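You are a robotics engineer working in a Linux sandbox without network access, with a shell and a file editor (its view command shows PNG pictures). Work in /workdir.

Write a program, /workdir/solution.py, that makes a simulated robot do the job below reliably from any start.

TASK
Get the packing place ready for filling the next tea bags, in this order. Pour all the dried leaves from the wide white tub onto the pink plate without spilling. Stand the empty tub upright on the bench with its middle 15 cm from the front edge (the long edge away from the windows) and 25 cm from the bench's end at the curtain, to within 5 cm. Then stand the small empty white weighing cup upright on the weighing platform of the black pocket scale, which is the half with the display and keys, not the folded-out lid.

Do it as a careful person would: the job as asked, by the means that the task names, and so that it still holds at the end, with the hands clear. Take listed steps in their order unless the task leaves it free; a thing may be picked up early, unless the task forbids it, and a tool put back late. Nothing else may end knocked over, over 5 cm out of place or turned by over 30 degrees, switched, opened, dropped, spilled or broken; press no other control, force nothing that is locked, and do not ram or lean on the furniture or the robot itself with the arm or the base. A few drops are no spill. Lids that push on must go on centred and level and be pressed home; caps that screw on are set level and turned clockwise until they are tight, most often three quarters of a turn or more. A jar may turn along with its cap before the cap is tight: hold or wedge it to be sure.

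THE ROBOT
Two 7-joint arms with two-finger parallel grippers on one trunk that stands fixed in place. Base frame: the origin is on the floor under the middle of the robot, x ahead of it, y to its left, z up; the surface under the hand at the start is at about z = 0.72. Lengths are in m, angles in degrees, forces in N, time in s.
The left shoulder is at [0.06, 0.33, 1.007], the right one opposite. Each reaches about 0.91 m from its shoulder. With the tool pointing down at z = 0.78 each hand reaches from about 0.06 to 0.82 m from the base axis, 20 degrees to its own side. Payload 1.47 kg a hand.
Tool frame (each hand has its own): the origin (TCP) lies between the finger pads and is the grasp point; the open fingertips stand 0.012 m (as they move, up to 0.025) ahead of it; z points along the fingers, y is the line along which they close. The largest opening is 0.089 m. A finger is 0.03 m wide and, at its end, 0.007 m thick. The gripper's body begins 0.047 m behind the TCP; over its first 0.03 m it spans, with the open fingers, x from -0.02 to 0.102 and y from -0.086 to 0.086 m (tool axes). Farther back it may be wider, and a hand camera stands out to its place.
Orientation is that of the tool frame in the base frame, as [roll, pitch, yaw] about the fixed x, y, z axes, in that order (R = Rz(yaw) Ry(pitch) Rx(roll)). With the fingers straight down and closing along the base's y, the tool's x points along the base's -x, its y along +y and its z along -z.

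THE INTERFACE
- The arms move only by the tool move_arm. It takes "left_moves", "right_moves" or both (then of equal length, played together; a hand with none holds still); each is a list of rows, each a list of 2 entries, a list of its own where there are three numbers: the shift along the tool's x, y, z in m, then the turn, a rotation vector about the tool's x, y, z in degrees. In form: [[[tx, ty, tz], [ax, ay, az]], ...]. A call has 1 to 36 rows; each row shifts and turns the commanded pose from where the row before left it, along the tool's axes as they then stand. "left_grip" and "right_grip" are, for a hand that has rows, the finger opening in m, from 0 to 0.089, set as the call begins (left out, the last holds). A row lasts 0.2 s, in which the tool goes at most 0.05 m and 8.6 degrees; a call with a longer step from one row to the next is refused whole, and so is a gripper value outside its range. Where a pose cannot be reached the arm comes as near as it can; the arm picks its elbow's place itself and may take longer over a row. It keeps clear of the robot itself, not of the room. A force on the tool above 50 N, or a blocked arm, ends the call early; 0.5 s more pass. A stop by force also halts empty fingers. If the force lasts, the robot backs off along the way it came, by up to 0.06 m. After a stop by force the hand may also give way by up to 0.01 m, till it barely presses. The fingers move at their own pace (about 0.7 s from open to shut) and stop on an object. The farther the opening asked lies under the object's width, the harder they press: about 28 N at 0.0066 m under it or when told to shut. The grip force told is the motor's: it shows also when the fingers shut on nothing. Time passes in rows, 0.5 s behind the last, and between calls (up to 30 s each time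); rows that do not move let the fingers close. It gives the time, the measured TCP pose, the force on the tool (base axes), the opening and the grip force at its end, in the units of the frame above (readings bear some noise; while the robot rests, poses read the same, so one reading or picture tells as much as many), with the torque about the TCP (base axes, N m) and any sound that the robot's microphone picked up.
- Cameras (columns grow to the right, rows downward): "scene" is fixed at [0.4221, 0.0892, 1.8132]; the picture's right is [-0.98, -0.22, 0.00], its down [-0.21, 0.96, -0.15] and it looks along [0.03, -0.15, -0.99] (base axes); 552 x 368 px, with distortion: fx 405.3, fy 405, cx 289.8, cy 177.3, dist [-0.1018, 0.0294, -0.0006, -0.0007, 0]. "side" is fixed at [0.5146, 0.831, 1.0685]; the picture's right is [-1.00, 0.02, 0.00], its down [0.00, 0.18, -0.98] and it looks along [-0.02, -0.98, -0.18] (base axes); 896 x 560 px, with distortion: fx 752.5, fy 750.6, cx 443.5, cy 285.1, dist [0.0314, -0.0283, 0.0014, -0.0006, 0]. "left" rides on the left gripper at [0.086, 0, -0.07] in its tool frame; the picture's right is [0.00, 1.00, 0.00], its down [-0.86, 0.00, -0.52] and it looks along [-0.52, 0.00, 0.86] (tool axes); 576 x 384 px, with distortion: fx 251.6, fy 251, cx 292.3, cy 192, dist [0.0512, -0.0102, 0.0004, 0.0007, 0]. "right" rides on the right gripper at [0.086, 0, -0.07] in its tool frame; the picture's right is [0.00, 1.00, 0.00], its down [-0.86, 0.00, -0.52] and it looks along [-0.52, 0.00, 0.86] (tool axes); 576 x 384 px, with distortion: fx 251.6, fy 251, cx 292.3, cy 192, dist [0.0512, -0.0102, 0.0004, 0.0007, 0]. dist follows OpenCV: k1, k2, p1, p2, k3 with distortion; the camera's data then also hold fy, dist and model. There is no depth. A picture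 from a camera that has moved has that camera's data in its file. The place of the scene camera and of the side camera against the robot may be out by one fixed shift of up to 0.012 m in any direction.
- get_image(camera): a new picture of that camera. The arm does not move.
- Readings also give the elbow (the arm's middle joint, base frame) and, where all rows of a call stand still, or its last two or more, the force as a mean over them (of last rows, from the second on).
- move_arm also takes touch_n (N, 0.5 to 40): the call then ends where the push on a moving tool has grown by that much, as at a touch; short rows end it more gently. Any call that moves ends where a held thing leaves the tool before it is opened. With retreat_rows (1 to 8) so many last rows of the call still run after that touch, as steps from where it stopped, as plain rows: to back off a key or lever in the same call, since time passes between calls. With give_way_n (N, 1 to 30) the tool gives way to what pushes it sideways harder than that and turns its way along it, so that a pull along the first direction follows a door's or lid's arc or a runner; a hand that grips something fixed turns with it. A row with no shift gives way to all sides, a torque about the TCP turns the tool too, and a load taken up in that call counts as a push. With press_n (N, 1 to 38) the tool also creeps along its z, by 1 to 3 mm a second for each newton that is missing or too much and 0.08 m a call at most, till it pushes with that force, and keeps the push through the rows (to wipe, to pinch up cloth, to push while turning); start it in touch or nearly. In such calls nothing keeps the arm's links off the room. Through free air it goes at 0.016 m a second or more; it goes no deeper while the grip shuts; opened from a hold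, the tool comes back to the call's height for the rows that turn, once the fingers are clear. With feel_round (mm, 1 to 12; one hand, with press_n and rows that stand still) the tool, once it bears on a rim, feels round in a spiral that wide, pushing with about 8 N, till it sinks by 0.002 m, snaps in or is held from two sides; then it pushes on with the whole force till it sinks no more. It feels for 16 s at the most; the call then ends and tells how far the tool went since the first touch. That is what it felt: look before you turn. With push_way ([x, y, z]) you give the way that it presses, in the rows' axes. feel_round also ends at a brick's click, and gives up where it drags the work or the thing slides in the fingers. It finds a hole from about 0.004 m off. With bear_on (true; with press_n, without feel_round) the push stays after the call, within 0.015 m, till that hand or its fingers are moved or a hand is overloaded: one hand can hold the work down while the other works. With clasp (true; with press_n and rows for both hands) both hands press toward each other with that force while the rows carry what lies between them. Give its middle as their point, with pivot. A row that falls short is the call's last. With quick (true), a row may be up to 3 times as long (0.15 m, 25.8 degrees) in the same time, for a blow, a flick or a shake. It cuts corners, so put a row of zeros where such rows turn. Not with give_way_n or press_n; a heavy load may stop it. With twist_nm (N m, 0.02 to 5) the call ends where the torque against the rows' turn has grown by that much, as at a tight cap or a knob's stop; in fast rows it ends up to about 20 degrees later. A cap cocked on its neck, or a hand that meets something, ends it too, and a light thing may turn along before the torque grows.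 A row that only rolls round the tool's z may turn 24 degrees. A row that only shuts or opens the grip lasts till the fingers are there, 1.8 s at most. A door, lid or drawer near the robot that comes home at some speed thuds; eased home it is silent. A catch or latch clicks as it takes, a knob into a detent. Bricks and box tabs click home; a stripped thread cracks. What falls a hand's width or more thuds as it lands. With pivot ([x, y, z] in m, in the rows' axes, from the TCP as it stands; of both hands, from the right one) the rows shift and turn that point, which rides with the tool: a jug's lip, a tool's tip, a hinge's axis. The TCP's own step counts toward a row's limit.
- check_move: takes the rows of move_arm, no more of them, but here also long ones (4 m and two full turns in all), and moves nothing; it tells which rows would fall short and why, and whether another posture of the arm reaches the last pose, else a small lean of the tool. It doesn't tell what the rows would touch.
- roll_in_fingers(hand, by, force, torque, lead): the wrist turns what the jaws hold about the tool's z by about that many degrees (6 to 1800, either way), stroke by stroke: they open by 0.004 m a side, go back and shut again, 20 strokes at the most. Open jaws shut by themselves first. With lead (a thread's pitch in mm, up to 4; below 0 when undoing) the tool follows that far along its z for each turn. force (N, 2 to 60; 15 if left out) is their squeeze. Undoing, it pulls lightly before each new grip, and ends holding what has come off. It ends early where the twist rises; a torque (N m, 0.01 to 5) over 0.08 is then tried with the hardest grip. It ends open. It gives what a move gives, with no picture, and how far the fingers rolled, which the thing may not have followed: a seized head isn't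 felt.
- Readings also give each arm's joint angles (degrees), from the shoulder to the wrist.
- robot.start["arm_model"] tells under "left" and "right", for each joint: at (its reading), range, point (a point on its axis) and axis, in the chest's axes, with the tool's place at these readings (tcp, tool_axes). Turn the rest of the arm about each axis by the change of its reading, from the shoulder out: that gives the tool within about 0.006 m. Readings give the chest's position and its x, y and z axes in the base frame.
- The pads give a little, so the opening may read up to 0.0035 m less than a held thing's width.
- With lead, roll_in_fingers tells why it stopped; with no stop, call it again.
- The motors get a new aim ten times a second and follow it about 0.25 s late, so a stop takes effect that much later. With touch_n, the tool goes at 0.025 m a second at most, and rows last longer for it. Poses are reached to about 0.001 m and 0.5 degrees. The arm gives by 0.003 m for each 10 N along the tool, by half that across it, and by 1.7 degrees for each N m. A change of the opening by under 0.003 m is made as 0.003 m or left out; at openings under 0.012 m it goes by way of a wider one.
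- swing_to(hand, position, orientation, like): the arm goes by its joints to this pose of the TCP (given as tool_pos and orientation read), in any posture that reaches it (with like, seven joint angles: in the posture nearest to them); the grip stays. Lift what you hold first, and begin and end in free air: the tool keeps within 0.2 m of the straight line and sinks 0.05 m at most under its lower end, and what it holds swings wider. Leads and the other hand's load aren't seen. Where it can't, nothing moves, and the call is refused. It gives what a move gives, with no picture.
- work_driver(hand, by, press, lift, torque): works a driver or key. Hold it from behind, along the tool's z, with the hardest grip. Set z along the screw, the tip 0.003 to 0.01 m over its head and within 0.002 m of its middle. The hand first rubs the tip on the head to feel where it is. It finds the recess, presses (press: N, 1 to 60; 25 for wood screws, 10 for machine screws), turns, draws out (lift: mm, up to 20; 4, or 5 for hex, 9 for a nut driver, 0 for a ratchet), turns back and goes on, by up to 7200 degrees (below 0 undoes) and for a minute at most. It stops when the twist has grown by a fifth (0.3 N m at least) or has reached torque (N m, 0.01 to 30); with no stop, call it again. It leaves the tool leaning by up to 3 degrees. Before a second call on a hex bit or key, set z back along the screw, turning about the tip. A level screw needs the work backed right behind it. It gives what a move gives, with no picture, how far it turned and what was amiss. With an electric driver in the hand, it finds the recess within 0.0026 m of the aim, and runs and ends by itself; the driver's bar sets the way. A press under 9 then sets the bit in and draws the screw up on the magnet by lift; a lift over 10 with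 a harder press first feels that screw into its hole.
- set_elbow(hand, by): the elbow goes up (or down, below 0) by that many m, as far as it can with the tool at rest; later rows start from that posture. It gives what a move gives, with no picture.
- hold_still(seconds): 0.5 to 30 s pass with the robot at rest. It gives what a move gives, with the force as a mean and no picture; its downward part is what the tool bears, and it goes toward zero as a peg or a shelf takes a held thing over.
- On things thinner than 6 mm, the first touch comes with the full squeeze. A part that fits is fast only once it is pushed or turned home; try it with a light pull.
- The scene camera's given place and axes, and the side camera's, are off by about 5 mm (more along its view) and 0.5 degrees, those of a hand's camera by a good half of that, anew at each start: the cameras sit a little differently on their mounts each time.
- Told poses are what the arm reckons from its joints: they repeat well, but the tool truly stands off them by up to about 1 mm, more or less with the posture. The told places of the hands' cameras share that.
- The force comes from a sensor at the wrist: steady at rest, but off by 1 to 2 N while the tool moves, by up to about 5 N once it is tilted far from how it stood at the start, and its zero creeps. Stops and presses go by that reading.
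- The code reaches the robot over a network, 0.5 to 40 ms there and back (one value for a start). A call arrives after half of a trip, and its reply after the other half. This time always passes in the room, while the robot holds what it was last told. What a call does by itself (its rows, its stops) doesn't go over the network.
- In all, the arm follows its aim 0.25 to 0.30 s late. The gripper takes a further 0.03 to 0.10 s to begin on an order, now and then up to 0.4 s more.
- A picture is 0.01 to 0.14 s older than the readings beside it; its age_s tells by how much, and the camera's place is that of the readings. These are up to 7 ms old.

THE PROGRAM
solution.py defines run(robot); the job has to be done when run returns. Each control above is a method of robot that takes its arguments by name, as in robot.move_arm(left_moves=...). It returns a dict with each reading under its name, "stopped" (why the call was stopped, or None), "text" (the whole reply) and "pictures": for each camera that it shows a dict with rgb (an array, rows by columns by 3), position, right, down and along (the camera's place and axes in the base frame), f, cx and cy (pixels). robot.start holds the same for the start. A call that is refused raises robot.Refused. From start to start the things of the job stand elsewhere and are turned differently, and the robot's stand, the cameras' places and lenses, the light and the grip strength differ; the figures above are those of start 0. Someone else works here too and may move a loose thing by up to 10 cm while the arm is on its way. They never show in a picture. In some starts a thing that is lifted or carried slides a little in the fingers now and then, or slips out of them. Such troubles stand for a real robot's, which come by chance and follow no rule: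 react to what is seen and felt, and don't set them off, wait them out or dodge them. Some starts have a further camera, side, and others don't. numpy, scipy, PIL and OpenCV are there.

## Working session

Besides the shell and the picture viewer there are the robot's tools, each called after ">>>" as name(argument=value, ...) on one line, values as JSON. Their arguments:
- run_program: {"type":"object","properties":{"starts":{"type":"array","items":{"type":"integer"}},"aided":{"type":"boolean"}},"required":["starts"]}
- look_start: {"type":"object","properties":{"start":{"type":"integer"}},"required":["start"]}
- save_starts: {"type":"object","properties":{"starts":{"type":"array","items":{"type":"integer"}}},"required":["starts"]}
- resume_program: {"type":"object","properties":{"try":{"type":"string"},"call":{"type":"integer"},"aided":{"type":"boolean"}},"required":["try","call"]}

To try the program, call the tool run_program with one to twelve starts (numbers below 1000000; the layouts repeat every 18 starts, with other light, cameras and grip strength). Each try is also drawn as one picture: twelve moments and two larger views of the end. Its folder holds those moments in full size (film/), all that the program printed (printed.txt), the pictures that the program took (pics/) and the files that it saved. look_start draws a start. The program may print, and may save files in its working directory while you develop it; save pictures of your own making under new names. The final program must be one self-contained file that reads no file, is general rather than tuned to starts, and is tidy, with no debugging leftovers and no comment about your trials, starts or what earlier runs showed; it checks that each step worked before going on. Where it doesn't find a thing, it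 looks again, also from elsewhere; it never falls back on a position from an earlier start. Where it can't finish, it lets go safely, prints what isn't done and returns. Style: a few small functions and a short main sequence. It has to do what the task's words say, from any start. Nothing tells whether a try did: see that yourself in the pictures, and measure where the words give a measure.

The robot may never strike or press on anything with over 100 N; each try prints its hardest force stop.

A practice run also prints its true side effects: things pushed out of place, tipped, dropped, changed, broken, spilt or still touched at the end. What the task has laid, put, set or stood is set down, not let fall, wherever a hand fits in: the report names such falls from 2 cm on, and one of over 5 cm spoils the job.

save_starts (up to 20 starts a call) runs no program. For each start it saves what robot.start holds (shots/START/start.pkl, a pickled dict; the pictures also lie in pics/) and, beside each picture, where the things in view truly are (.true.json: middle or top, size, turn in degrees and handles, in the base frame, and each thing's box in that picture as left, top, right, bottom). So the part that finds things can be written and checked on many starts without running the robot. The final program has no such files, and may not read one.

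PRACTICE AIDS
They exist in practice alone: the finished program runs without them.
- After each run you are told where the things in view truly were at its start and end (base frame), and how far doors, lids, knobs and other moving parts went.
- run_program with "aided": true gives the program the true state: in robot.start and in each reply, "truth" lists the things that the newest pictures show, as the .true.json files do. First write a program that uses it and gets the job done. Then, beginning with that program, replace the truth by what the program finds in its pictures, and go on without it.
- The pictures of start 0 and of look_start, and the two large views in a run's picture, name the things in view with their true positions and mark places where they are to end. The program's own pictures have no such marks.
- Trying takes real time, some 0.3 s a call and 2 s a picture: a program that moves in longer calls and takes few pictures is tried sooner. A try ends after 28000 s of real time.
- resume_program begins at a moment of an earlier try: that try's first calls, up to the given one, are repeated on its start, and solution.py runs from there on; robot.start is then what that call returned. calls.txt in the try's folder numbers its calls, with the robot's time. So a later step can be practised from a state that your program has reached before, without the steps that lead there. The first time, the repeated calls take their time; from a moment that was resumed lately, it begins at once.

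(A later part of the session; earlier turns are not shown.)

View /workdir/v/b.png

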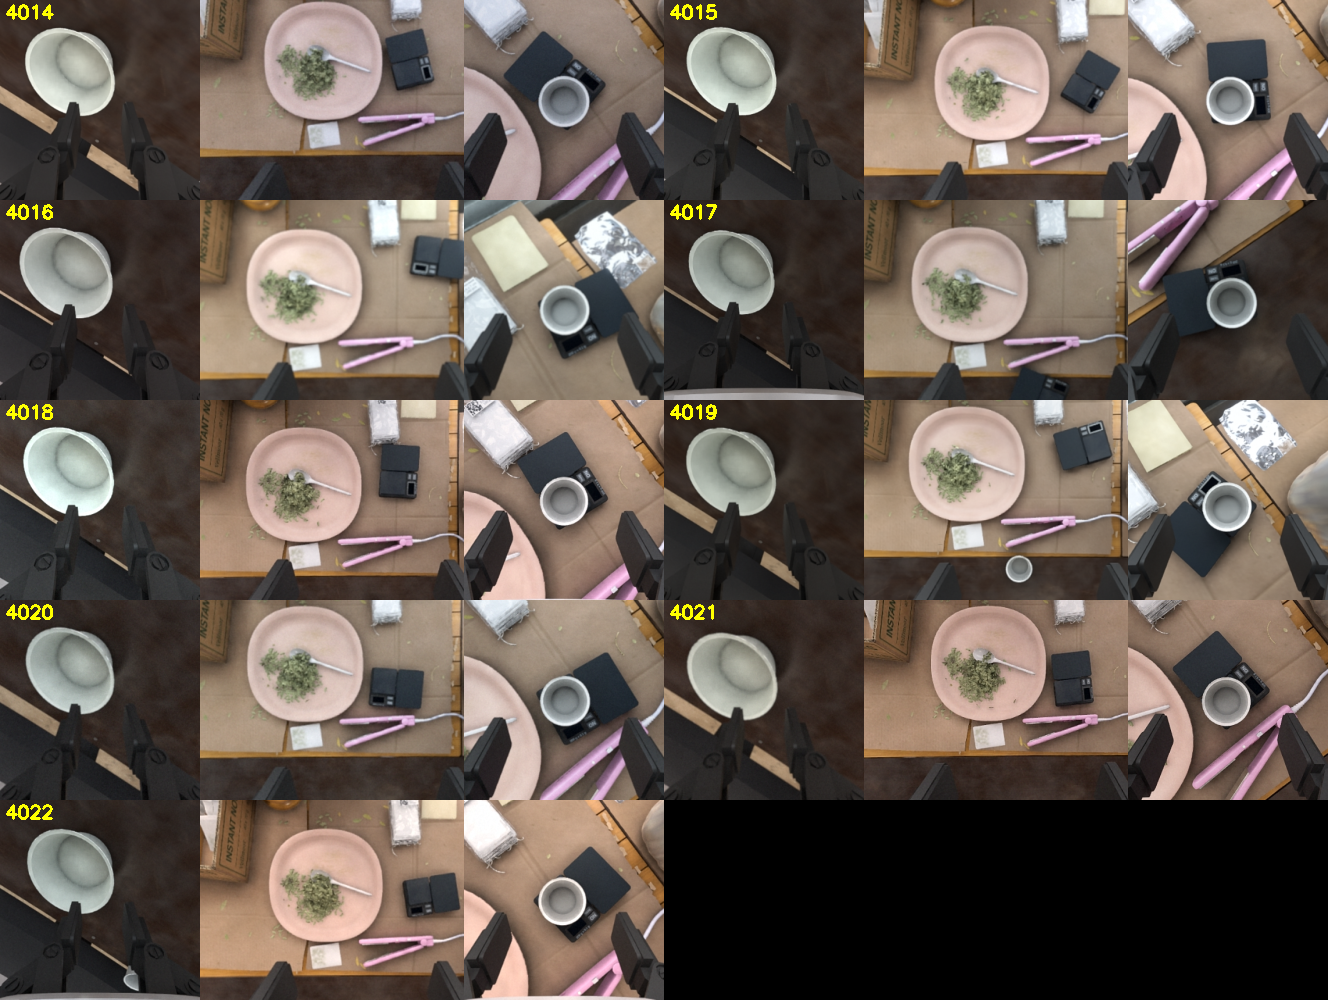

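View /workdir/v/a.png

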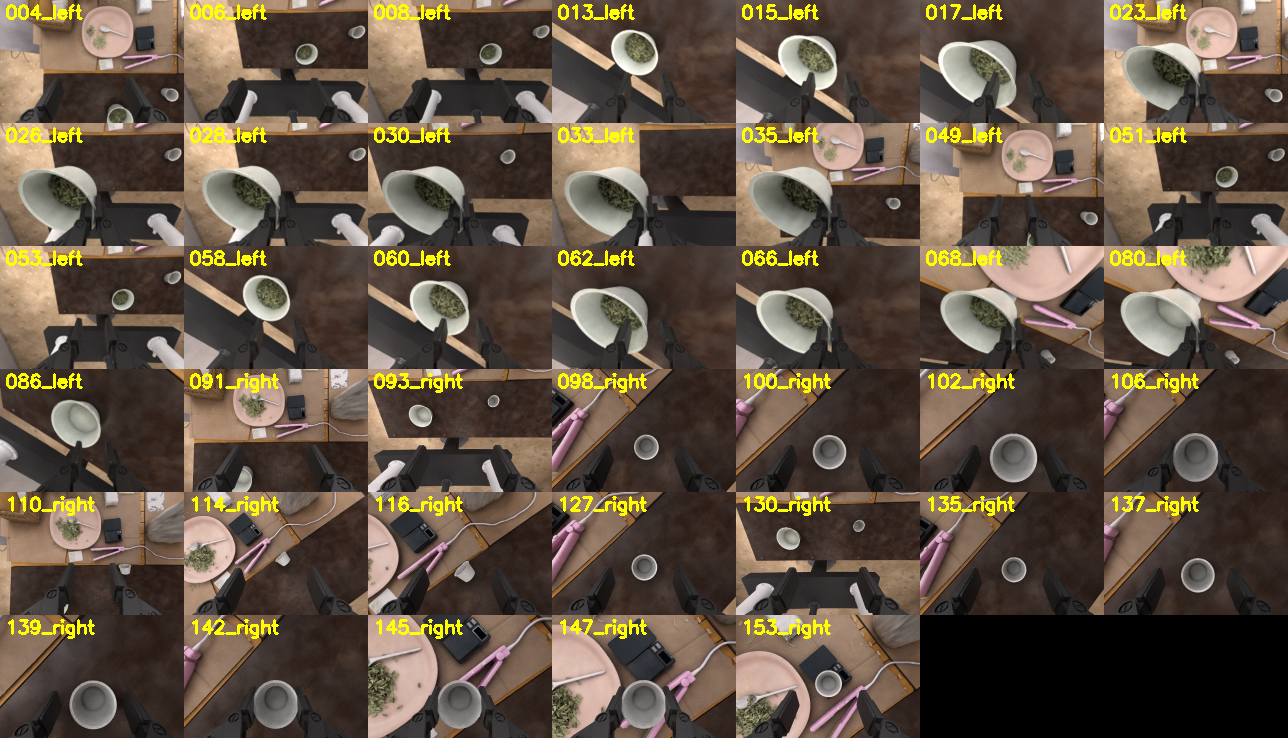

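```bash
cd /workdir && wc -l main.py && cat main.py
```

```text
612 main.py
"""Pour the tub's leaves onto the plate, stand the tub at its place, stand the cup on the scale.

The left hand does the tub and the right hand the cup. Each thing is found by fitting its
outline to a picture. Poses are 4x4 matrices in the base frame; that of a thing is at its foot.
"""
from collections import namedtuple
from contextlib import suppress

import cv2
import numpy as np
from scipy.spatial.transform import Rotation

UP = np.array([0.0, 0.0, 1.0])
BENCH = 0.72
SHOULDERS = {"left": np.array([0.06, 0.33, 1.007]), "right": np.array([0.06, -0.33, 1.007])}
OPEN = 0.089
LIFT = 0.045
TRIES = 8
POUR = "pour the leaves onto the plate"
STAND_TUB = "stand the tub at its place"
STAND_CUP = "stand the cup on the scale"


class Trouble(Exception):
    """A step did not work."""


# ---------------------------------------------------------------- geometry

def heading(degrees):
    angle = np.radians(degrees)
    return np.stack([np.cos(angle), np.sin(angle), 0 * angle], -1)


def turn(axis, degrees):
    return Rotation.from_rotvec(np.multiply(axis, degrees), degrees=True).as_matrix()


def aim(bearing, lean):
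    """Tool axes with the fingers down, leaning towards a bearing, the camera on the upper side."""
    return turn(UP, bearing) @ turn([0, 1, 0], -lean) @ np.diag([1.0, -1.0, -1.0])


def frame(position, axes=np.eye(3)):
    pose = np.eye(4)
    pose[:3, :3], pose[:3, 3] = axes, position
    return pose


def shifted(pose, by):
    return frame(pose[:3, 3] + by, pose[:3, :3])


def placed(pose, points):
    return points @ pose[:3, :3].T + pose[:3, 3]


def apart(a, b):
    """Level distance between two poses."""
    return np.linalg.norm(a[:2, 3] - b[:2, 3])


# ---------------------------------------------------------------- the things' outlines

# Points along the upper and lower edge, the way outwards, and how the colour inside differs.
Outline = namedtuple("Outline", "top foot out tint")
WHITER, BLUER, LIGHTER = np.array([0, 0, 2.5]), np.array([-4, 0, 4]), np.array([1, 1, 1])
RING = heading(np.arange(0, 360, 7.5))


def round_outline(rim, foot, height, tint):
    return Outline(rim * RING + height * UP, foot * RING, RING, np.tile(tint, (len(RING), 1)))


def box_outline(xs, ys, zs, count, tint, sides=(0, 1, 2, 3)):
    corners = np.array([[xs[0], ys[0], 0], [xs[1], ys[0], 0], [xs[1], ys[1], 0], [xs[0], ys[1], 0]])
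    along = np.arange(1, count + 1)[:, None] / (count + 1)
    edge = np.vstack([corners[i] + along * (corners[(i + 1) % 4] - corners[i]) for i in sides])
    out = np.repeat(heading(90.0 * np.array(sides) - 90), count, axis=0)
    return Outline(edge + zs[1] * UP, edge + zs[0] * UP, out, np.tile(tint, (len(edge), 1)))


def lying_cup_outline():
    """The cup on its side, measured from under its rim, with its mouth towards x."""
    box = box_outline((0, 1), (-75, 75), (0, 0), 10, WHITER)
    along, around = box.top[:, :1], box.top[:, 1]
    lying = frame([-0.035, 0, 0.02], turn([0, 1, 0], 77))
    top, foot = (placed(lying, (0.0205 + 0.008 * along) * heading(angle) + 0.036 * along * UP)
                 for angle in (180 - around, around))
    return box._replace(top=top, foot=foot)


TUB = round_outline(0.059, 0.047, 0.056, WHITER)
CUP = round_outline(0.029, 0.022, 0.036, WHITER)
LYING_CUP = lying_cup_outline()
PLATE = round_outline(0.134, 0.09, 0.021, 2 * WHITER)
CORNER = box_outline((0, 0.3), (-0.3, 0), (0, 0), 24, -WHITER, sides=(2, 3))
# Case with lid, keys and display, measured from the middle of the weighing platform.
SCALE = Outline(*map(np.vstack, zip(
    box_outline((-0.031, 0.087), (-0.056, 0.030), (0, 0.0135), 9, BLUER),
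    box_outline((0.011, 0.024), (-0.053, -0.034), (0.012, 0.012), 2, LIGHTER),
    box_outline((-0.023, 0.003), (-0.050, -0.038), (0.012, 0.012), 2, -LIGHTER))))
SCALE_END_FOR_END = frame([0.056, -0.026, 0], turn(UP, 180))
PLATFORM_HEIGHT = 0.018


# ---------------------------------------------------------------- seeing

def pixels(pic, points):
    axes = np.array([pic["right"], pic["down"], pic["along"]])
    x, y, z = np.moveaxis((points - pic["position"]) @ axes.T, -1, 0)
    x, y = x / np.maximum(z, 1e-3), y / np.maximum(z, 1e-3)
    k1, k2, p1, p2, k3 = pic.get("dist", np.zeros(5))
    r2 = np.minimum(x * x + y * y, 2.2)
    gain = 1 + r2 * (k1 + r2 * (k2 + r2 * k3))
    u = pic["cx"] + pic["f"] * (x * gain + 2 * p1 * x * y + p2 * (r2 + 2 * x * x))
    v = pic["cy"] + pic.get("fy", pic["f"]) * (y * gain + 2 * p2 * x * y + p1 * (r2 + 2 * y * y))
    return np.stack([u, v], -1).round().astype(np.int32)


def take_picture(robot, camera):
    """A picture with its log colours, which are NaN wherever nothing is to be read."""
    pic = dict(robot.get_image(camera=camera)["pictures"][camera])
    pic["log"] = np.log(cv2.GaussianBlur(pic["rgb"].astype(np.float32), (0, 0), 0.8) + 12)
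    pic["log"][[0, -1]] = pic["log"][:, [0, -1]] = np.nan
    return pic


def hide(pic, points):
    cv2.fillConvexPoly(pic["log"], cv2.convexHull(pixels(pic, points)), (np.nan,) * 3)


def hide_thing(pic, outline, pose):
    hide(pic, placed(pose, np.vstack([outline.top, outline.foot]) * [1.08, 1.08, 1]))


def colours(pic, points):
    u, v = np.moveaxis(pixels(pic, points), -1, 0)
    rows, columns, _ = pic["log"].shape
    return pic["log"][v.clip(0, rows - 1), u.clip(0, columns - 1)]


def agreement(pic, outline, places, axes, margin):
    """For each pose, how much of the outline shows as an edge in the picture (1 is all)."""
    side = outline.top - outline.foot
    normal = outline.out * side[:, 2:] - UP * (side * outline.out).sum(1, keepdims=True)
    eye = (pic["position"] - places)[:, None] @ axes
    side_shows = ((eye - outline.top) * normal).sum(-1, keepdims=True) > 0
    edge = np.where(side_shows, outline.foot, outline.top) @ axes.swapaxes(1, 2) + places[:, None]
    out = margin * outline.out @ axes.swapaxes(1, 2)
    contrast = np.tanh(((colours(pic, edge - out) - colours(pic, edge + out)) * outline.tint).sum(-1))
    return np.nansum(contrast, 1) / np.maximum(np.isfinite(contrast).sum(1), 0.6 * len(outline.top))


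def fit(pic, outline, pose, shifts, turns=(0, 0, 0), step=0.006):
    """Search from coarse to fine around a pose; gives the best pose and its agreement."""
    size = np.linalg.norm(outline.top, axis=1).mean()
    spans, tolerance = np.r_[shifts, np.radians(turns) * size], step / 2
    while step > 0.0003:
        ticks = [np.arange(-n, n + 1) * step for n in np.ceil(spans / step - 1e-6)]
        grid = np.stack(np.meshgrid(*ticks), -1).reshape(-1, 6)
        places = pose[:3, 3] + grid[:, :3]
        axes = Rotation.from_rotvec(grid[:, 3:] / size).as_matrix() @ pose[:3, :3]
        best = agreement(pic, outline, places, axes, max(0.8 * step, 0.001)).argmax()
        pose, spans, step = frame(places[best], axes[best]), np.minimum(spans, 1.5 * step), step / 2
    return pose, agreement(pic, outline, pose[None, :3, 3], pose[None, :3, :3], tolerance)[0]


def find_standing(pic, outline, near=None):
    """The upright tub or cup, anywhere on the bench or close up near a pose; None if not seen."""
    if near is None:
        pose, score = fit(pic, outline, frame([0.55, -0.08, BENCH]), (0.38, 0.55, 0))
    else:
        pose, score = fit(pic, outline, near, (0.12, 0.12, 0.012))
    return pose if score > 0.8 else None


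def find_lying_cup(pic, point, reach):
    pose, score = fit(pic, LYING_CUP, frame(point), (reach, reach, 0), (0, 0, 180))
    return pose if score > 0.8 else None


def find_plate(pic):
    pose, score = fit(pic, PLATE, frame([0.75, 0.0, BENCH]), (0.25, 0.4, 0), step=0.012)
    return pose if score > 0.6 else None


def find_corner(pic):
    """Where the dark bench's front edge meets its end at the curtain, on the robot's left."""
    pose, score = fit(pic, CORNER, frame([0.33, 0.4, BENCH]), (0.14, 0.2, 0), (0, 0, 3), step=0.012)
    return pose if score > 0.6 else None


def fit_scale(pic, near):
    return fit(pic, SCALE, near, (0.012, 0.012, 0.012), (0, 0, 8))


def find_scale(pic):
    """The scale, if its keys and display tell its weighing half clearly from its lid."""
    rough = fit(pic, SCALE, frame([0.68, -0.15, BENCH]), (0.33, 0.3, 0), (0, 0, 180), step=0.012)[0]
    fits = fit_scale(pic, rough), fit_scale(pic, rough @ SCALE_END_FOR_END)
    (_, worse), (pose, score) = sorted(fits, key=lambda result: result[1])
    return pose if score > max(0.6, worse + 0.12) else None


def leaves_in(pic, tub):
    """Whether anything leaf green shows through the tub's mouth."""
    mouth = np.vstack([RING * radius for radius in np.arange(0.002, 0.048, 0.002)]) + TUB.top[0] * UP
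    green = colours(pic, placed(tub, mouth)) @ [0, 1, -1]
    return np.sum(green > np.nanpercentile(green, 25) + 0.15) >= 2


# ---------------------------------------------------------------- moving

def stretch(hand, pose):
    """How far the wrist has to be from its shoulder for this pose of the tool."""
    back = pose[:3, 3] - 0.247 * pose[:3, 2] - SHOULDERS[hand]
    along = back @ pose[:3, 2]
    return np.hypot(along, np.linalg.norm(back - along * pose[:3, 2]) - 0.076)


class Arm:
    def __init__(self, robot, hand):
        self.robot, self.hand, self.reading = robot, hand, robot.start
        self.outward = 1 if hand == "left" else -1
        self.taken_at = None

    @property
    def pose(self):
        axes = Rotation.from_euler("xyz", self.reading[self.hand + "_orientation"], degrees=True)
        return frame(self.reading[self.hand + "_tool_pos"], axes.as_matrix())

    @property
    def width(self):
        return self.reading[self.hand + "_gripper_width"]

    @property
    def holding(self):
        return self.reading[self.hand + "_grasp_force"] > 2.0 and self.width > 0.002

    def rows(self, poses, step, angle):
        rows, now = [], self.pose
        for pose in poses:
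            axes, shift = now[:3, :3], pose[:3, 3] - now[:3, 3]
            spin = Rotation.from_matrix(axes.T @ pose[:3, :3]).as_rotvec(degrees=True)
            count = int(max(np.linalg.norm(shift) / step, np.linalg.norm(spin) / angle)) + 1
            shift, spin = shift @ axes / count, spin / count
            rows += [[(shift @ turn(spin, i)).tolist(), spin.tolist()] for i in range(count)]
            now = pose
        return rows

    def go(self, *poses, step=0.03, angle=6, touch=None):
        """Move straight through the poses; gives whether it ended early at a touch of that force."""
        rows, options = self.rows(poses, step, angle), {"touch_n": touch} if touch else {}
        for i in range(0, len(rows), 36):
            held = self.holding
            self.reading = self.robot.move_arm(**{self.hand + "_moves": rows[i:i + 36]}, **options)
            stopped = self.reading["stopped"]
            if held and not self.holding:
                raise Trouble("the held thing slipped out of the fingers")
            if stopped and touch and "asked" in stopped:
                return True
            if stopped:
                raise Trouble(stopped)
        if np.linalg.norm(self.pose[:3, 3] - poses[-1][:3, 3]) > 0.008:
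            raise Trouble(f"the {self.hand} arm fell short")
        return False

    def swing(self, pose):
        """Go through free air, into the posture with the elbow up and the wrist unwound."""
        wrist = placed(pose, np.array([-0.076, 0, -0.247])) - SHOULDERS[self.hand]
        bearing, yaw = np.degrees([np.arctan2(wrist[1], wrist[0]), np.arctan2(pose[0, 1], -pose[1, 1])])
        roll = (self.outward * (yaw - bearing) + 180) % 360 - 180
        like = [-self.outward * bearing, 20, 0, 110, 0, 30, roll]
        angles = Rotation.from_matrix(pose[:3, :3]).as_euler("xyz", degrees=True)
        try:
            self.reading = self.robot.swing_to(hand=self.hand, position=pose[:3, 3].tolist(),
                                               orientation=angles.tolist(), like=like)
        except self.robot.Refused:
            self.go(pose)
        if self.reading["stopped"]:
            raise Trouble(self.reading["stopped"])

    def grip(self, width):
        self.reading = self.robot.move_arm(**{self.hand + "_moves": [[[0, 0, 0], [0, 0, 0]]],
                                              self.hand + "_grip": width})

    def squeeze(self, width):
        self.grip(width)
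        if not self.holding:
            raise Trouble("the fingers closed on nothing")

    def raise_elbow(self):
        with suppress(self.robot.Refused):
            self.reading = self.robot.set_elbow(hand=self.hand, by=0.2)

    def rise(self, height=BENCH + 0.17):
        if self.pose[2, 3] < height - 0.01:
            self.go(shifted(self.pose, UP * (height - self.pose[2, 3])))

    def park(self):
        self.rise()
        self.swing(frame([0.40, 0.46 * self.outward, 1.05], aim(0, 20)))

    def look(self):
        """A picture from the hand's camera, with the fingers masked out."""
        pic = take_picture(self.robot, self.hand)
        finger = np.array([[x, y, z] for x in (-0.017, 0.017)
                           for y, z in ((-0.001, 0), (0.01, 0), (-0.001, -0.07), (0.03, -0.07))])
        finger += [0, self.width / 2, 0.027 - 0.15 * self.width]
        for side in (-1, 1):
            hide(pic, placed(self.pose, finger * [1, side, 1]))
        return pic

    def seek(self, name, finder, views):
        """Look from one view after another, last through the scene camera, till the thing is found."""
        self.rise()
        for x, y, z, lean in views:
            self.swing(frame([x, y * self.outward, z], aim(0, lean)))
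            pose = finder(self.look())
            if pose is not None:
                return pose
        self.park()
        pose = finder(take_picture(self.robot, "scene"))
        if pose is None:
            raise Trouble(f"the {name} was not found")
        return pose


# Tool places (y towards the hand's own side) and leans for looking at the bench's front and back.
FRONT_VIEWS = [(0.44, 0.12, 1.12, 10), (0.42, -0.08, 1.05, 15),
               (0.40, 0.32, 1.05, 15), (0.60, 0.05, 1.08, 25)]
BACK_VIEWS = [(0.62, 0.08, 1.05, 32), (0.68, 0.0, 1.0, 35), (0.48, 0.1, 1.0, 28)]


def close_in(arm, outline, foot, grasp_at):
    """Come down on a standing thing in stages, aiming anew at each; gives its pose at the grasp."""
    stages, stage = (0.09, 0.04, 0.0), 0
    for _ in range(12):
        grasp = grasp_at(foot)
        if stage == 2 and arm.go(grasp, step=0.01, touch=4):
            stage = 0
            arm.go(shifted(arm.pose, UP * stages[0]))
        elif stage < 2:
            arm.go(shifted(grasp, UP * stages[stage]))
        seen = find_standing(arm.look(), outline, foot)
        if seen is None:
            break
        moved, foot = apart(seen, foot), seen
        if stage == 2 and moved < 0.007:
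            return foot
        if stage == 2:
            arm.go(shifted(arm.pose, UP * stages[1]))
        stage = stage + 1 if moved < 0.007 else int(moved < 0.02)
    raise Trouble("the thing to be picked up is not where it was seen")


def lift(arm, outline, foot, width):
    """Close on a thing and lift it; gives how it lies in the tool's frame."""
    held, arm.taken_at = np.linalg.inv(arm.pose) @ foot, arm.pose
    arm.squeeze(width)
    arm.go(shifted(arm.pose, UP * LIFT), step=0.015)
    return see_held(arm, outline, held)[0]


def see_held(arm, outline, held):
    """How a held thing lies in the tool's frame now, and the picture; a deep slide is a trouble."""
    pic = arm.look()
    tilt = 12 if outline is TUB else 0
    pose, score = fit(pic, outline, arm.pose @ held, (0.012, 0.012, 0.012), (tilt, tilt, 0))
    if score < 0.65:
        return held, pic
    if (arm.pose @ held - pose)[2, 3] > 0.009:
        raise Trouble("the held thing is sliding out of the fingers")
    return np.linalg.inv(arm.pose) @ pose, pic


def set_down(arm, height):
    """Lower the hand to about this height, till the held thing bears; let go and draw back."""
    below = shifted(arm.pose, UP * (height - 0.02 - arm.pose[2, 3]))
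    for _ in range(3):
        with suppress(Trouble):
            if not arm.holding or arm.go(below, step=0.0025, touch=2):
                break
    arm.grip(min(arm.width + 0.03, OPEN))
    arm.go(shifted(arm.pose, UP * 0.04 - 0.04 * arm.pose[:3, 2]), step=0.008)


def let_go(arm):
    """Set a held thing down where it was taken, or else where the hand gets to."""
    if arm.holding:
        drawn_back = shifted(arm.pose, UP * 0.015 - arm.pose[:3, 2] * [0.1, 0.1, 0])
        with suppress(Trouble):
            arm.go(drawn_back, shifted(arm.taken_at, UP * LIFT), step=0.015, angle=4)
    if arm.holding:
        set_down(arm, arm.taken_at[2, 3])


# ---------------------------------------------------------------- the tub

# The rim is pinched at one side, the fingers along the wall; the leaves leave on the other side.
PINCH_BEARING = -58
PINCH_SIDE, POUR_AXIS = heading(PINCH_BEARING), heading(PINCH_BEARING - 90)
PINCH = frame(0.0565 * PINCH_SIDE + 0.055 * UP, turn(POUR_AXIS, -15) @ aim(PINCH_BEARING + 90, 0))
LIP = -0.059 * PINCH_SIDE + 0.056 * UP


def pinch_at(foot):
    """The pinch of a standing tub, turned round it as far as is needed to be in easy reach."""
    for by in range(0, -150, -5):
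        pose = frame([*foot[:2, 3], BENCH], turn(UP, by)) @ PINCH
        if stretch("left", pose) < 0.61:
            break
    return pose


def pouring_pose(plate, tilt):
    """The tool's pose at a tilt of the tub: the lip comes in low over the plate as the tub tips."""
    back = (SHOULDERS["left"] - plate[:3, 3]) * [1, 1, 0]
    lip = plate[:3, 3] + back / np.linalg.norm(back) * np.interp(
        tilt, [20, 40, 50, 60, 70], [0.22, 0.11, 0.07, 0.04, 0.01])
    lip[2] = BENCH + np.interp(
        tilt, [20, 50, 70, 100, 110, 120, 130], [0.1, 0.08, 0.06, 0.055, 0.06, 0.08, 0.12])
    axes = turn(POUR_AXIS, tilt)
    return frame(lip - axes @ LIP, axes) @ PINCH


def pick_tub(arm):
    foot = arm.seek("tub", lambda pic: find_standing(pic, TUB), FRONT_VIEWS)
    arm.swing(shifted(pinch_at(foot), UP * 0.13))
    arm.grip(0.045)
    return lift(arm, TUB, close_in(arm, TUB, foot, pinch_at), 0)


def tip(arm, plate):
    """Tip the tub slowly past level over the plate, and back whatever happens."""
    try:
        for tilts, angle in (((30, 40, 50, 60), 4), ((70, 80, 90), 2), ((100, 110, 120, 125), 1.5)):
            arm.raise_elbow()
            arm.go(*[pouring_pose(plate, tilt) for tilt in tilts], step=0.02, angle=angle)
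    finally:
        reached = np.degrees(np.arccos(np.clip(arm.pose[2, :3] @ PINCH[2, :3], -1, 1)))
        arm.go(*[pouring_pose(plate, tilt) for tilt in range(120, 10, -10) if tilt < reached + 5], angle=5)


def pour(arm, held, plate):
    """Pour the held tub out onto the plate, till it is seen to be empty."""
    arm.go(pouring_pose(plate, 20), step=0.025, angle=4)
    held, pic = see_held(arm, TUB, held)
    hide_thing(pic, TUB, arm.pose @ held)
    if fit(pic, PLATE, plate, (0.012, 0.012, 0), step=0.012)[1] < 0.33:
        raise Trouble("the plate is not where it was seen")
    for _ in range(3):
        tip(arm, plate)
        held, pic = see_held(arm, TUB, held)
        if not leaves_in(pic, arm.pose @ held):
            return
    raise Trouble("leaves stay in the tub")


def stand_tub(arm, goal):
    arm.go(shifted(pinch_at(goal), UP * LIFT))
    set_down(arm, pinch_at(goal)[2, 3])
    foot = find_standing(arm.look(), TUB, goal)
    if foot is None or apart(foot, goal) > 0.025:
        raise Trouble("the tub does not stand at its place")


def tub_job(arm, to_do):
    plate = arm.seek("plate", find_plate, BACK_VIEWS) if POUR in to_do else None
    goal = arm.seek("bench's corner", find_corner, FRONT_VIEWS) @ frame([0.15, -0.25, 0])
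    held = pick_tub(arm)
    if POUR in to_do:
        pour(arm, held, plate)
        to_do.remove(POUR)
    stand_tub(arm, goal)
    to_do.remove(STAND_TUB)


# ---------------------------------------------------------------- the cup

CUP_GRIP = 0.051  # A little under the rim's width: a gentle squeeze for a thin cup.
APPROACH = -35    # Coming in from the left keeps the wrist away from the tall sack.


def cup_grasp(foot, lean):
    """The grasp of a cup with its foot at this point, from a bearing that the arm reaches with ease."""
    def strain(option):
        bearing, pose = option
        cramped, far = 0.30 - stretch("right", shifted(pose, UP * 0.1)), stretch("right", pose) - 0.642
        return abs(bearing - APPROACH) + 1e4 * max(cramped, far, 0)
    return min(((bearing, frame(foot + 0.031 * UP - 0.004 * heading(bearing), aim(bearing, lean)))
                for bearing in range(0, -140, -5)), key=strain)[1]


def resting_point(pose, scale):
    """The point under a pose at which a cup would stand: on the scale or on the bench."""
    local = (np.linalg.inv(scale) @ pose)[:2, 3]
    on_scale = np.all((SCALE.top.min(0)[:2] < local) & (local < SCALE.top.max(0)[:2]))
    return np.array([*pose[:2, 3], BENCH + on_scale * PLATFORM_HEIGHT])


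def lean_for(point):
    """The least lean of the hand with which it reaches a cup standing at this point."""
    return next((lean for lean in (35, 45) if stretch("right", cup_grasp(point, lean)) < 0.625), 60)


def pick_cup(arm, scale, lean):
    def grasp_at(foot):
        return cup_grasp(resting_point(foot, scale), lean)
    foot = arm.seek("cup", lambda pic: find_standing(pic, CUP), FRONT_VIEWS)
    arm.swing(shifted(grasp_at(foot), UP * 0.13))
    arm.grip(OPEN)
    return lift(arm, CUP, close_in(arm, CUP, foot, grasp_at), CUP_GRIP)


def see_scale(pic, scale, cup):
    """The scale's pose in a close picture; a cup right on top of it hides much of its outline."""
    hide_thing(pic, CUP, cup)
    scale, score = fit_scale(pic, scale)
    if score < (0.5 if apart(cup, scale) < 0.02 else 0.7):
        raise Trouble("the scale is not where it was seen")
    return scale


def stand_cup(arm, held, scale, lean):
    """Carry the cup to the scale, looking at both on the way in, and stand it on the platform."""
    above = UP * (LIFT - PLATFORM_HEIGHT)
    for short, step in ((0.11, 0.02), (0.06, 0.008)):
        way_point = resting_point(scale, scale) + above - short * heading(APPROACH)
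        arm.go(cup_grasp(way_point, lean), step=step, angle=4)
        held, pic = see_held(arm, CUP, held)
        scale = see_scale(pic, scale, arm.pose @ held)
    pose = cup_grasp(resting_point(scale, scale), lean)
    pose = shifted(pose, (scale - pose @ held)[:3, 3] * [1, 1, 0])
    arm.go(shifted(pose, above), step=0.005, angle=2)
    set_down(arm, pose[2, 3])
    pic = arm.look()
    cup, score = fit(pic, CUP, shifted(scale, UP * PLATFORM_HEIGHT), (0.024, 0.024, 0.012))
    if score < 0.55 or apart(cup, see_scale(pic, scale, cup)) > 0.008:
        raise Trouble("the cup does not stand on the platform")


def lying_grasp(cup):
    """The grasp of a lying cup from above its foot, leaning outwards as far as the reach needs."""
    out = (cup[:3, 3] - SHOULDERS["right"]) * [1, 1, 0]
    for lean in range(0, 50, 10):
        axes = turn(np.cross(out, UP) / np.linalg.norm(out), lean) @ cup[:3, :3] @ aim(0, -20)
        pose = frame(placed(cup, np.array([-0.005, 0, 0.031])), axes)
        if stretch("right", pose) < 0.62:
            break
    return pose


def right_cup(arm, near, scale):
    """If the cup lies on its side near a pose, stand it up again where it was taken."""
    arm.grip(OPEN)
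    cup = near
    for height, reach in ((0.22, 0.15), (0.13, 0.024)):
        point = resting_point(cup, scale)
        arm.swing(shifted(cup_grasp(point, lean_for(point)), UP * height))
        cup = find_lying_cup(arm.look(), point, reach)
        if cup is None:
            return
    arm.swing(shifted(lying_grasp(cup), UP * 0.11))
    arm.go(lying_grasp(cup), step=0.01, touch=3)
    arm.squeeze(CUP_GRIP)
    arm.go(shifted(arm.pose, UP * 0.09), step=0.015)
    arm.swing(shifted(arm.taken_at, UP * 0.09))
    set_down(arm, arm.taken_at[2, 3])
    if find_standing(arm.look(), CUP, frame(resting_point(arm.taken_at, scale))) is None:
        raise Trouble("the cup has fallen over")


def cup_job(arm, to_do):
    left_off_at = arm.pose
    scale = arm.seek("scale", find_scale, BACK_VIEWS)
    if arm.taken_at is not None:
        right_cup(arm, left_off_at, scale)
    lean = lean_for(resting_point(scale, scale))
    held = pick_cup(arm, scale, lean)
    stand_cup(arm, held, scale, lean)
    to_do.remove(STAND_CUP)


# ---------------------------------------------------------------- the whole job

def persist(job, arm, to_do):
    """Do a job; after a trouble, let go safely and begin it again with a fresh look."""
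    troubles = Trouble, arm.robot.Refused
    for tries_left in reversed(range(TRIES)):
        try:
            return job(arm, to_do)
        except troubles:
            for recover in (let_go, Arm.rise):
                with suppress(*troubles):
                    recover(arm)
            if not tries_left:
                raise


def run(robot):
    left, right = Arm(robot, "left"), Arm(robot, "right")
    to_do = [POUR, STAND_TUB, STAND_CUP]
    try:
        right.park()
        persist(tub_job, left, to_do)
        left.park()
        persist(cup_job, right, to_do)
        right.rise()
    except (Trouble, robot.Refused) as problem:
        print(f"Stopped: {problem}. Not done: {'; '.join(to_do) or 'raise the hand'}.")
```

```bash
cd /workdir && cat harness.py && cat runs/029_start4021/printed.txt && head -60 runs/029_start4021/calls.txt | cut -c1-220
```

```text
# ================= development harness (not part of the final program)
import pickle as _pk, traceback as _tb, sys as _sys
_LOG, _TH, _OUT = [], {}, []
_NAMES = {id(v): k for k, v in list(globals().items()) if isinstance(v, Outline)}
_JOB = {'leaf tub': 'tub', 'weighing cup': 'cup', 'plastic plate': 'plate', 'scale platform': 'scale'}
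def _where():
    return '>'.join(f.name for f in _tb.extract_stack()[:-2] if f.filename == _where.__code__.co_filename and not f.name.startswith('_') and f.name not in ('run', '<lambda>', '<genexpr>', '<module>', 'take_picture', 'call', 'persist', 'tub_job', 'cup_job'))
def _truth(r):
    for t in (r.get('truth') or []):
        n = t['name']
        if n in _JOB:
            c = lambda t: np.array(t.get('centre', t.get('top')))
            a = _TH.get(n)
            if a is None or np.linalg.norm(c(a) - c(t)) > 0.0015 or a.get('tilt') != t.get('tilt'):
                _OUT.append('      TRUE %s %s yaw %s tilt %s' % (_JOB[n], c(t), t['yaw'], t.get('tilt')))
        _TH[n] = t
class _Proxy:
    def __init__(s, robot): s._r = robot; s.start = robot.start; s.Refused = robot.Refused; s._last = robot.start; s._n = 0; _truth(robot.start)
    def __getattr__(s, name):
        def call(**kw):
            w = _where(); s._n += 1
            try: r = getattr(s._r, name)(**kw)
            except s.Refused as e:
                _OUT.append('%d %s %s REFUSED %s' % (s._n, w, name, e)); raise
            if name == 'get_image':
                _OUT.append('%d %s pic#%d' % (s._n, w, len(_LOG))); _truth(r); c = kw['camera']; h = c if c in ('left', 'right') else 'left'
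                ax = Rotation.from_euler('xyz', s._last[h + '_orientation'], degrees=True).as_matrix()
                _LOG.append(dict(tag=w, cam=c, pic=r['pictures'][c], pose=frame(s._last[h + '_tool_pos'], ax), width=s._last[h + '_gripper_width'], truth=dict(_TH), fits=[], t=s._last['time']))
            elif name != 'check_move':
                s._last = r; h = kw.get('hand') or ('left' if 'left_moves' in kw else 'right')
                _OUT.append('%d %s t%.1f %s p%s q%s F%s w%s g%s %s %s' % (s._n, w, r['time'], h[0], r[h + '_tool_pos'], np.round(r[h + '_joint angles']).astype(int).tolist(), r[h + '_wrist_force'], r[h + '_gripper_width'], r[h + '_grasp_force'], r['stopped'] or '', r.get('sound') or r.get('sounds') or ''))
            return r
        return call
_fit = fit
def fit(pic, outline, *a, **k):
    pose, score = _fit(pic, outline, *a, **k); n = _NAMES.get(id(outline), '?')
    _LOG[-1]['fits'].append((n, pose, score))
    _OUT.append('      fit %s %s tilt %.0f yaw %.0f score %.2f' % (n, pose[:3, 3].round(4), np.degrees(np.arccos(min(1, pose[2, 2]))), np.degrees(np.arctan2(pose[1, 0], pose[0, 0])), score))
    return pose, score
_init = Trouble.__init__
def _tinit(s, *a): _init(s, *a); _OUT.append('   TROUBLE %s %s' % (_where(), a))
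Trouble.__init__ = _tinit
_run = run
def run(robot):
    try: _run(_Proxy(robot))
    except Exception:
        _OUT.append(_tb.format_exc()); raise
    finally:
        for l in _LOG: l['pic'] = {k: v for k, v in l['pic'].items()}
        _pk.dump(_LOG, open('log.pkl', 'wb')); open('out.txt', 'w').write('\n'.join(_OUT) + '\n')
1 2.9 s swing_to
2 7.1 s swing_to
3 7.2 s get_image
4 8.7 s swing_to
5 8.7 s get_image
6 9.4 s swing_to
7 9.4 s get_image
8 11.6 s swing_to
9 13.1 s move_arm
10 14.1 s move_arm
11 14.1 s get_image
12 15.1 s move_arm
13 15.1 s get_image
14 17.4 s move_arm
15 17.4 s get_image
16 18.6 s move_arm
17 19.9 s move_arm
18 21.2 s move_arm
19 22.8 s swing_to
20 22.8 s get_image
21 24.3 s swing_to
22 24.3 s get_image
23 25.1 s swing_to
24 25.1 s get_image
25 27.4 s swing_to
26 27.4 s get_image
27 30.1 s swing_to
28 30.1 s get_image
29 32.9 s swing_to
30 32.9 s get_image
31 36.2 s swing_to
32 36.2 s get_image
33 44.3 s move_arm
34 46.6 s move_arm
35 51.9 s move_arm
36 53.0 s move_arm
37 55.6 s move_arm
38 56.5 s move_arm
39 60.1 s swing_to
40 60.1 s get_image
41 61.6 s swing_to
42 61.6 s get_image
43 62.4 s swing_to
44 62.4 s get_image
45 64.5 s swing_to
46 65.4 s move_arm
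47 66.3 s move_arm
48 66.3 s get_image
49 67.4 s move_arm
50 67.4 s get_image
51 69.6 s move_arm
52 69.6 s get_image
53 70.9 s move_arm
54 72.2 s move_arm
55 72.2 s get_image
56 75.7 s move_arm
57 75.7 s get_image
58 77.3 s set_elbow
59 80.2 s move_arm
60 81.1 s set_elbow
```

```bash
cd /workdir && cat main.py harness.py > solution.py && ls runs | tail -5
```

```text
029_start4018
029_start4019
029_start4020
029_start4021
029_start4022
```

>>> run_program(starts=[4021], aided=true)

```text
start 4021: the program ran to its end; ended at 94 s after 66 calls; force stops 0; side effects: none; picture: runs/030_start4021/film.png
truly, at the start (base frame, m): leaf tub middle [0.392, -0.039, 0.748], turned -153.0 degrees; plastic plate middle [0.815, 0.01, 0.734], turned -90.0 degrees; packing bench top [0.635, -0.31, 0.72], turned -90.0 degrees; weighing cup middle [0.504, -0.288, 0.738], turned -47.0 degrees; scale platform top [0.752, -0.172, 0.74], turned 6.0 degrees; unsealed tea bag middle [0.649, 0.013, 0.725], its own corners [[0.671, 0.053, 0.726], [0.617, 0.046, 0.726], [0.627, -0.024, 0.725], [0.681, -0.016, 0.725]], 100% lying open
truly, at the end (base frame, m): leaf tub middle [0.432, 0.096, 0.748], turned -158.0 degrees; plastic plate middle [0.815, 0.01, 0.734], turned -90.0 degrees; packing bench top [0.635, -0.31, 0.72], turned -90.0 degrees; weighing cup middle [0.751, -0.17, 0.758], turned -49.0 degrees; scale platform top [0.752, -0.172, 0.74], turned 6.0 degrees; crimping iron switch middle [0.689, -0.181, 0.747], slid to 0.007 (shut 0.0, open 0.007); mini crimping iron middle [0.682, -0.162, 0.735], turned 93.0 degrees; pocket scale middle [0.751, -0.185, 0.732], turned 6.0 degrees; scale tare key middle [0.772, -0.208, 0.737], slid to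 -0.0 (shut 0.0, open 0.002); scale power key middle [0.774, -0.219, 0.737], slid to -0.0 (shut 0.0, open 0.002); scale lid middle [0.812, -0.179, 0.739], turned to 180.0 degrees (shut 0.0, open 180.0); crimping iron jaw middle [0.651, -0.143, 0.735], turned to 16.0 degrees (shut 16.0, open 0.0); dried leaf middle [0.636, -0.062, 0.724], turned 8.0 degrees; dried leaf middle [0.624, -0.074, 0.724], turned 45.0 degrees; dry stalk middle [0.797, -0.291, 0.724], turned -90.0 degrees; dried leaf middle [0.872, -0.229, 0.724], turned -60.0 degrees
truly, parts that move: crimping iron jaw turns from 16 (shut) to 0 (open) degrees: 16 at the start, 16 to 16 on the way, 16 at the end; crimping iron switch slides from 0 (shut) to 7 (open) mm: 7 at the start, 7 to 7 on the way, 7 at the end; scale tare key slides from 0 (shut) to 2 (open) mm: -0 at the start, -0 to -0 on the way, -0 at the end; scale power key slides from 0 (shut) to 2 (open) mm: -0 at the start, -0 to -0 on the way, -0 at the end; scale lid turns from 0 (shut) to 180 (open) degrees: 180 at the start, 180 to 180 on the way, 180 at the end
```

```bash
cd /workdir && cp main.py solution.py && head -50 runs/030_start4021/out.txt | cut -c1-260; cat runs/030_start4021/calls.txt | sed -n 10,22p
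```

```text
      TRUE tub [ 0.392 -0.039  0.748] yaw -153.0 tilt 0
      TRUE plate [0.815 0.01  0.734] yaw -90.0 tilt 0
      TRUE cup [ 0.504 -0.288  0.738] yaw -47.0 tilt 0
      TRUE scale [ 0.752 -0.172  0.74 ] yaw 6.0 tilt None
1 park>swing t2.9 r p[0.3999, -0.4601, 1.0496] q[-25, -37, 0, 142, 10, 58, -29] F[-0.2, -0.4, -0.2] w0.0889 g0.0  
2 seek>swing t7.1 l p[0.6203, 0.0799, 1.0499] q[46, 7, -19, 107, -19, 40, 39] F[0.2, 0.2, 0.5] w0.0889 g0.0  
3 seek>look pic#0
      fit PLATE [0.8138 0.0109 0.72  ] tilt 0 yaw 0 score 0.96
4 seek>swing t8.8 l p[0.44, 0.1205, 1.1203] q[20, -15, 10, 110, -2, 76, 30] F[0.3, 0.3, 0.3] w0.0889 g0.1  
5 seek>look pic#1
      fit CORNER [0.2801 0.3464 0.72  ] tilt 0 yaw 0 score 0.84
6 pick_tub>seek>swing t9.6 l p[0.4403, 0.1202, 1.1202] q[20, -15, 10, 110, -2, 77, 30] F[0.3, 0.1, 0.4] w0.0889 g0.1  
7 pick_tub>seek>look pic#2
      fit TUB [ 0.3914 -0.0388  0.72  ] tilt 0 yaw 0 score 0.99
8 pick_tub>swing t11.6 l p[0.4209, -0.0871, 0.905] q[53, 31, -4, 82, 0, 81, 82] F[0.0, -0.1, 0.4] w0.0889 g0.1  
9 pick_tub>grip t13.2 l p[0.4208, -0.0871, 0.9047] q[53, 31, -4, 82, 0, 81, 82] F[0.2, 0.1, 0.1] w0.0452 g0.0  
10 pick_tub>close_in>go t14.1 l p[0.4216, -0.0861, 0.865] q[53, 34, -4, 86, 0, 76, 82] F[-0.1, 0.5, 0.1] w0.0452 g0.0  
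11 pick_tub>close_in>look pic#3
      fit TUB [ 0.3914 -0.0395  0.7189] tilt 0 yaw 0 score 0.99
12 pick_tub>close_in>go t15.2 l p[0.4223, -0.0876, 0.8161] q[53, 37, -3, 89, 0, 69, 82] F[0.2, -0.1, 1.1] w0.0452 g0.0  
13 pick_tub>close_in>look pic#4
      fit TUB [ 0.3902 -0.0395  0.717 ] tilt 0 yaw 0 score 0.97
14 pick_tub>close_in>go t17.4 l p[0.4194, -0.0876, 0.7745] q[52, 40, -3, 90, 0, 64, 82] F[0.0, 0.2, 0.1] w0.0452 g0.0  
15 pick_tub>close_in>look pic#5
      fit TUB [ 0.3899 -0.0391  0.717 ] tilt 0 yaw 0 score 0.97
16 pick_tub>lift>squeeze>grip t18.7 l p[0.4197, -0.0873, 0.7745] q[52, 41, -3, 90, 0, 65, 82] F[0.0, 0.3, 0.1] w0.0083 g28.4  
17 pick_tub>lift>go t20.0 l p[0.4196, -0.0873, 0.8193] q[52, 37, -3, 88, 0, 70, 82] F[0.0, 0.1, -0.1] w0.0083 g28.0  
18 pick_tub>lift>see_held>look pic#6
      TRUE tub [ 0.391 -0.042  0.794] yaw -151.0 tilt 1
      fit TUB [ 0.3878 -0.0411  0.7613] tilt 2 yaw 0 score 0.99
19 pour>go t23.4 l p[0.6689, 0.0035, 0.8597] q[30, 48, -4, 66, 6, 62, 57] F[-0.2, -0.4, 0.1] w0.0083 g27.8  
20 pour>see_held>look pic#7
      TRUE tub [0.647 0.039 0.817] yaw -150.0 tilt 20
      fit TUB [0.65   0.0306 0.7878] tilt 21 yaw 2 score 0.96
      fit PLATE [0.8119 0.0109 0.72  ] tilt 0 yaw 0 score 0.55
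21 pour>tip>raise_elbow t25.0 l p[0.6689, 0.0043, 0.8597] q[30, 48, -4, 66, 6, 62, 57] F[-0.2, 0.1, 0.1] w0.0083 g27.9  
22 pour>tip>go t27.9 l p[0.8076, -0.0237, 0.8892] q[13, 61, 16, 54, 26, 34, 30] F[-0.3, 0.0, 0.1] w0.0081 g27.9  
23 pour>tip>raise_elbow t28.8 l p[0.8076, -0.0233, 0.8891] q[13, 61, 16, 54, 26, 34, 30] F[0.0, 0.2, 0.2] w0.0081 g27.7  
24 pour>tip>go t32.7 l p[0.8049, 0.013, 0.8921] q[-18, 73, 64, 74, 47, 10, -26] F[0.3, 0.5, 0.1] w0.0073 g27.8  
25 pour>tip>raise_elbow t34.2 l p[0.805, 0.0132, 0.8923] q[2, 57, 22, 70, 94, 33, -39] F[0.4, 0.7, 0.0] w0.0073 g28.0  
26 pour>tip>go t39.7 l p[0.7695, 0.0708, 0.9147] q[-17, 65, 34, 82, 110, 67, -70] F[0.7, 1.0, 0.3] w0.0073 g28.0  
27 pour>tip>go t45.2 l p[0.6683, 0.0046, 0.859] q[43, 50, -26, 66, 25, 64, 48] F[-0.6, 0.5, -0.1] w0.0073 g27.8  
28 pour>see_held>look pic#8
      TRUE tub [0.646 0.04  0.818] yaw -157.0 tilt 20
      fit TUB [0.6493 0.0313 0.7892] tilt 21 yaw 2 score 0.95
29 stand_tub>go t48.2 l p[0.4622, 0.0498, 0.8209] q[68, 29, -35, 107, 12, 63, 60] F[-0.3, 0.2, 0.1] w0.0073 g27.8  
30 stand_tub>set_down>go t53.0 l p[0.4611, 0.0508, 0.7721] q[66, 34, -32, 109, 14, 57, 59] F[-0.5, 0.4, 0.4] w0.0073 g28.2 stopped in row 21 (left hand): the force on the tool changed by as much as was asked; the commanded pose now lies on the row's line, as f
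31 stand_tub>set_down>grip t54.1 l p[0.4611, 0.0509, 0.7721] q[66, 34, -32, 109, 14, 57, 59] F[-0.7, 0.4, 0.0] w0.0369 g0.0  
32 stand_tub>set_down>go t56.6 l p[0.4678, 0.0412, 0.8517] q[67, 28, -34, 103, 10, 68, 61] F[-0.5, 0.4, 0.1] w0.0369 g0.1  
33 stand_tub>look pic#9
10 14.1 s move_arm
11 14.1 s get_image
12 15.2 s move_arm
13 15.2 s get_image
14 17.4 s move_arm
15 17.4 s get_image
16 18.7 s move_arm
17 20.0 s move_arm
18 20.0 s get_image
19 23.4 s move_arm
20 23.4 s get_image
21 25.0 s set_elbow
22 27.9 s move_arm
```

```bash
cd /workdir && cat > solution.py <<'EOF'
def run(robot):
    print(robot.start["text"])
    print(robot.start["stopped"])
    for i in range(3):
        r = robot.hold_still(seconds=0.5)
        print(r["time"], r["left_gripper_width"], r["left_grasp_force"], r["left_tool_pos"])
EOF
```

```text
(no output)
```

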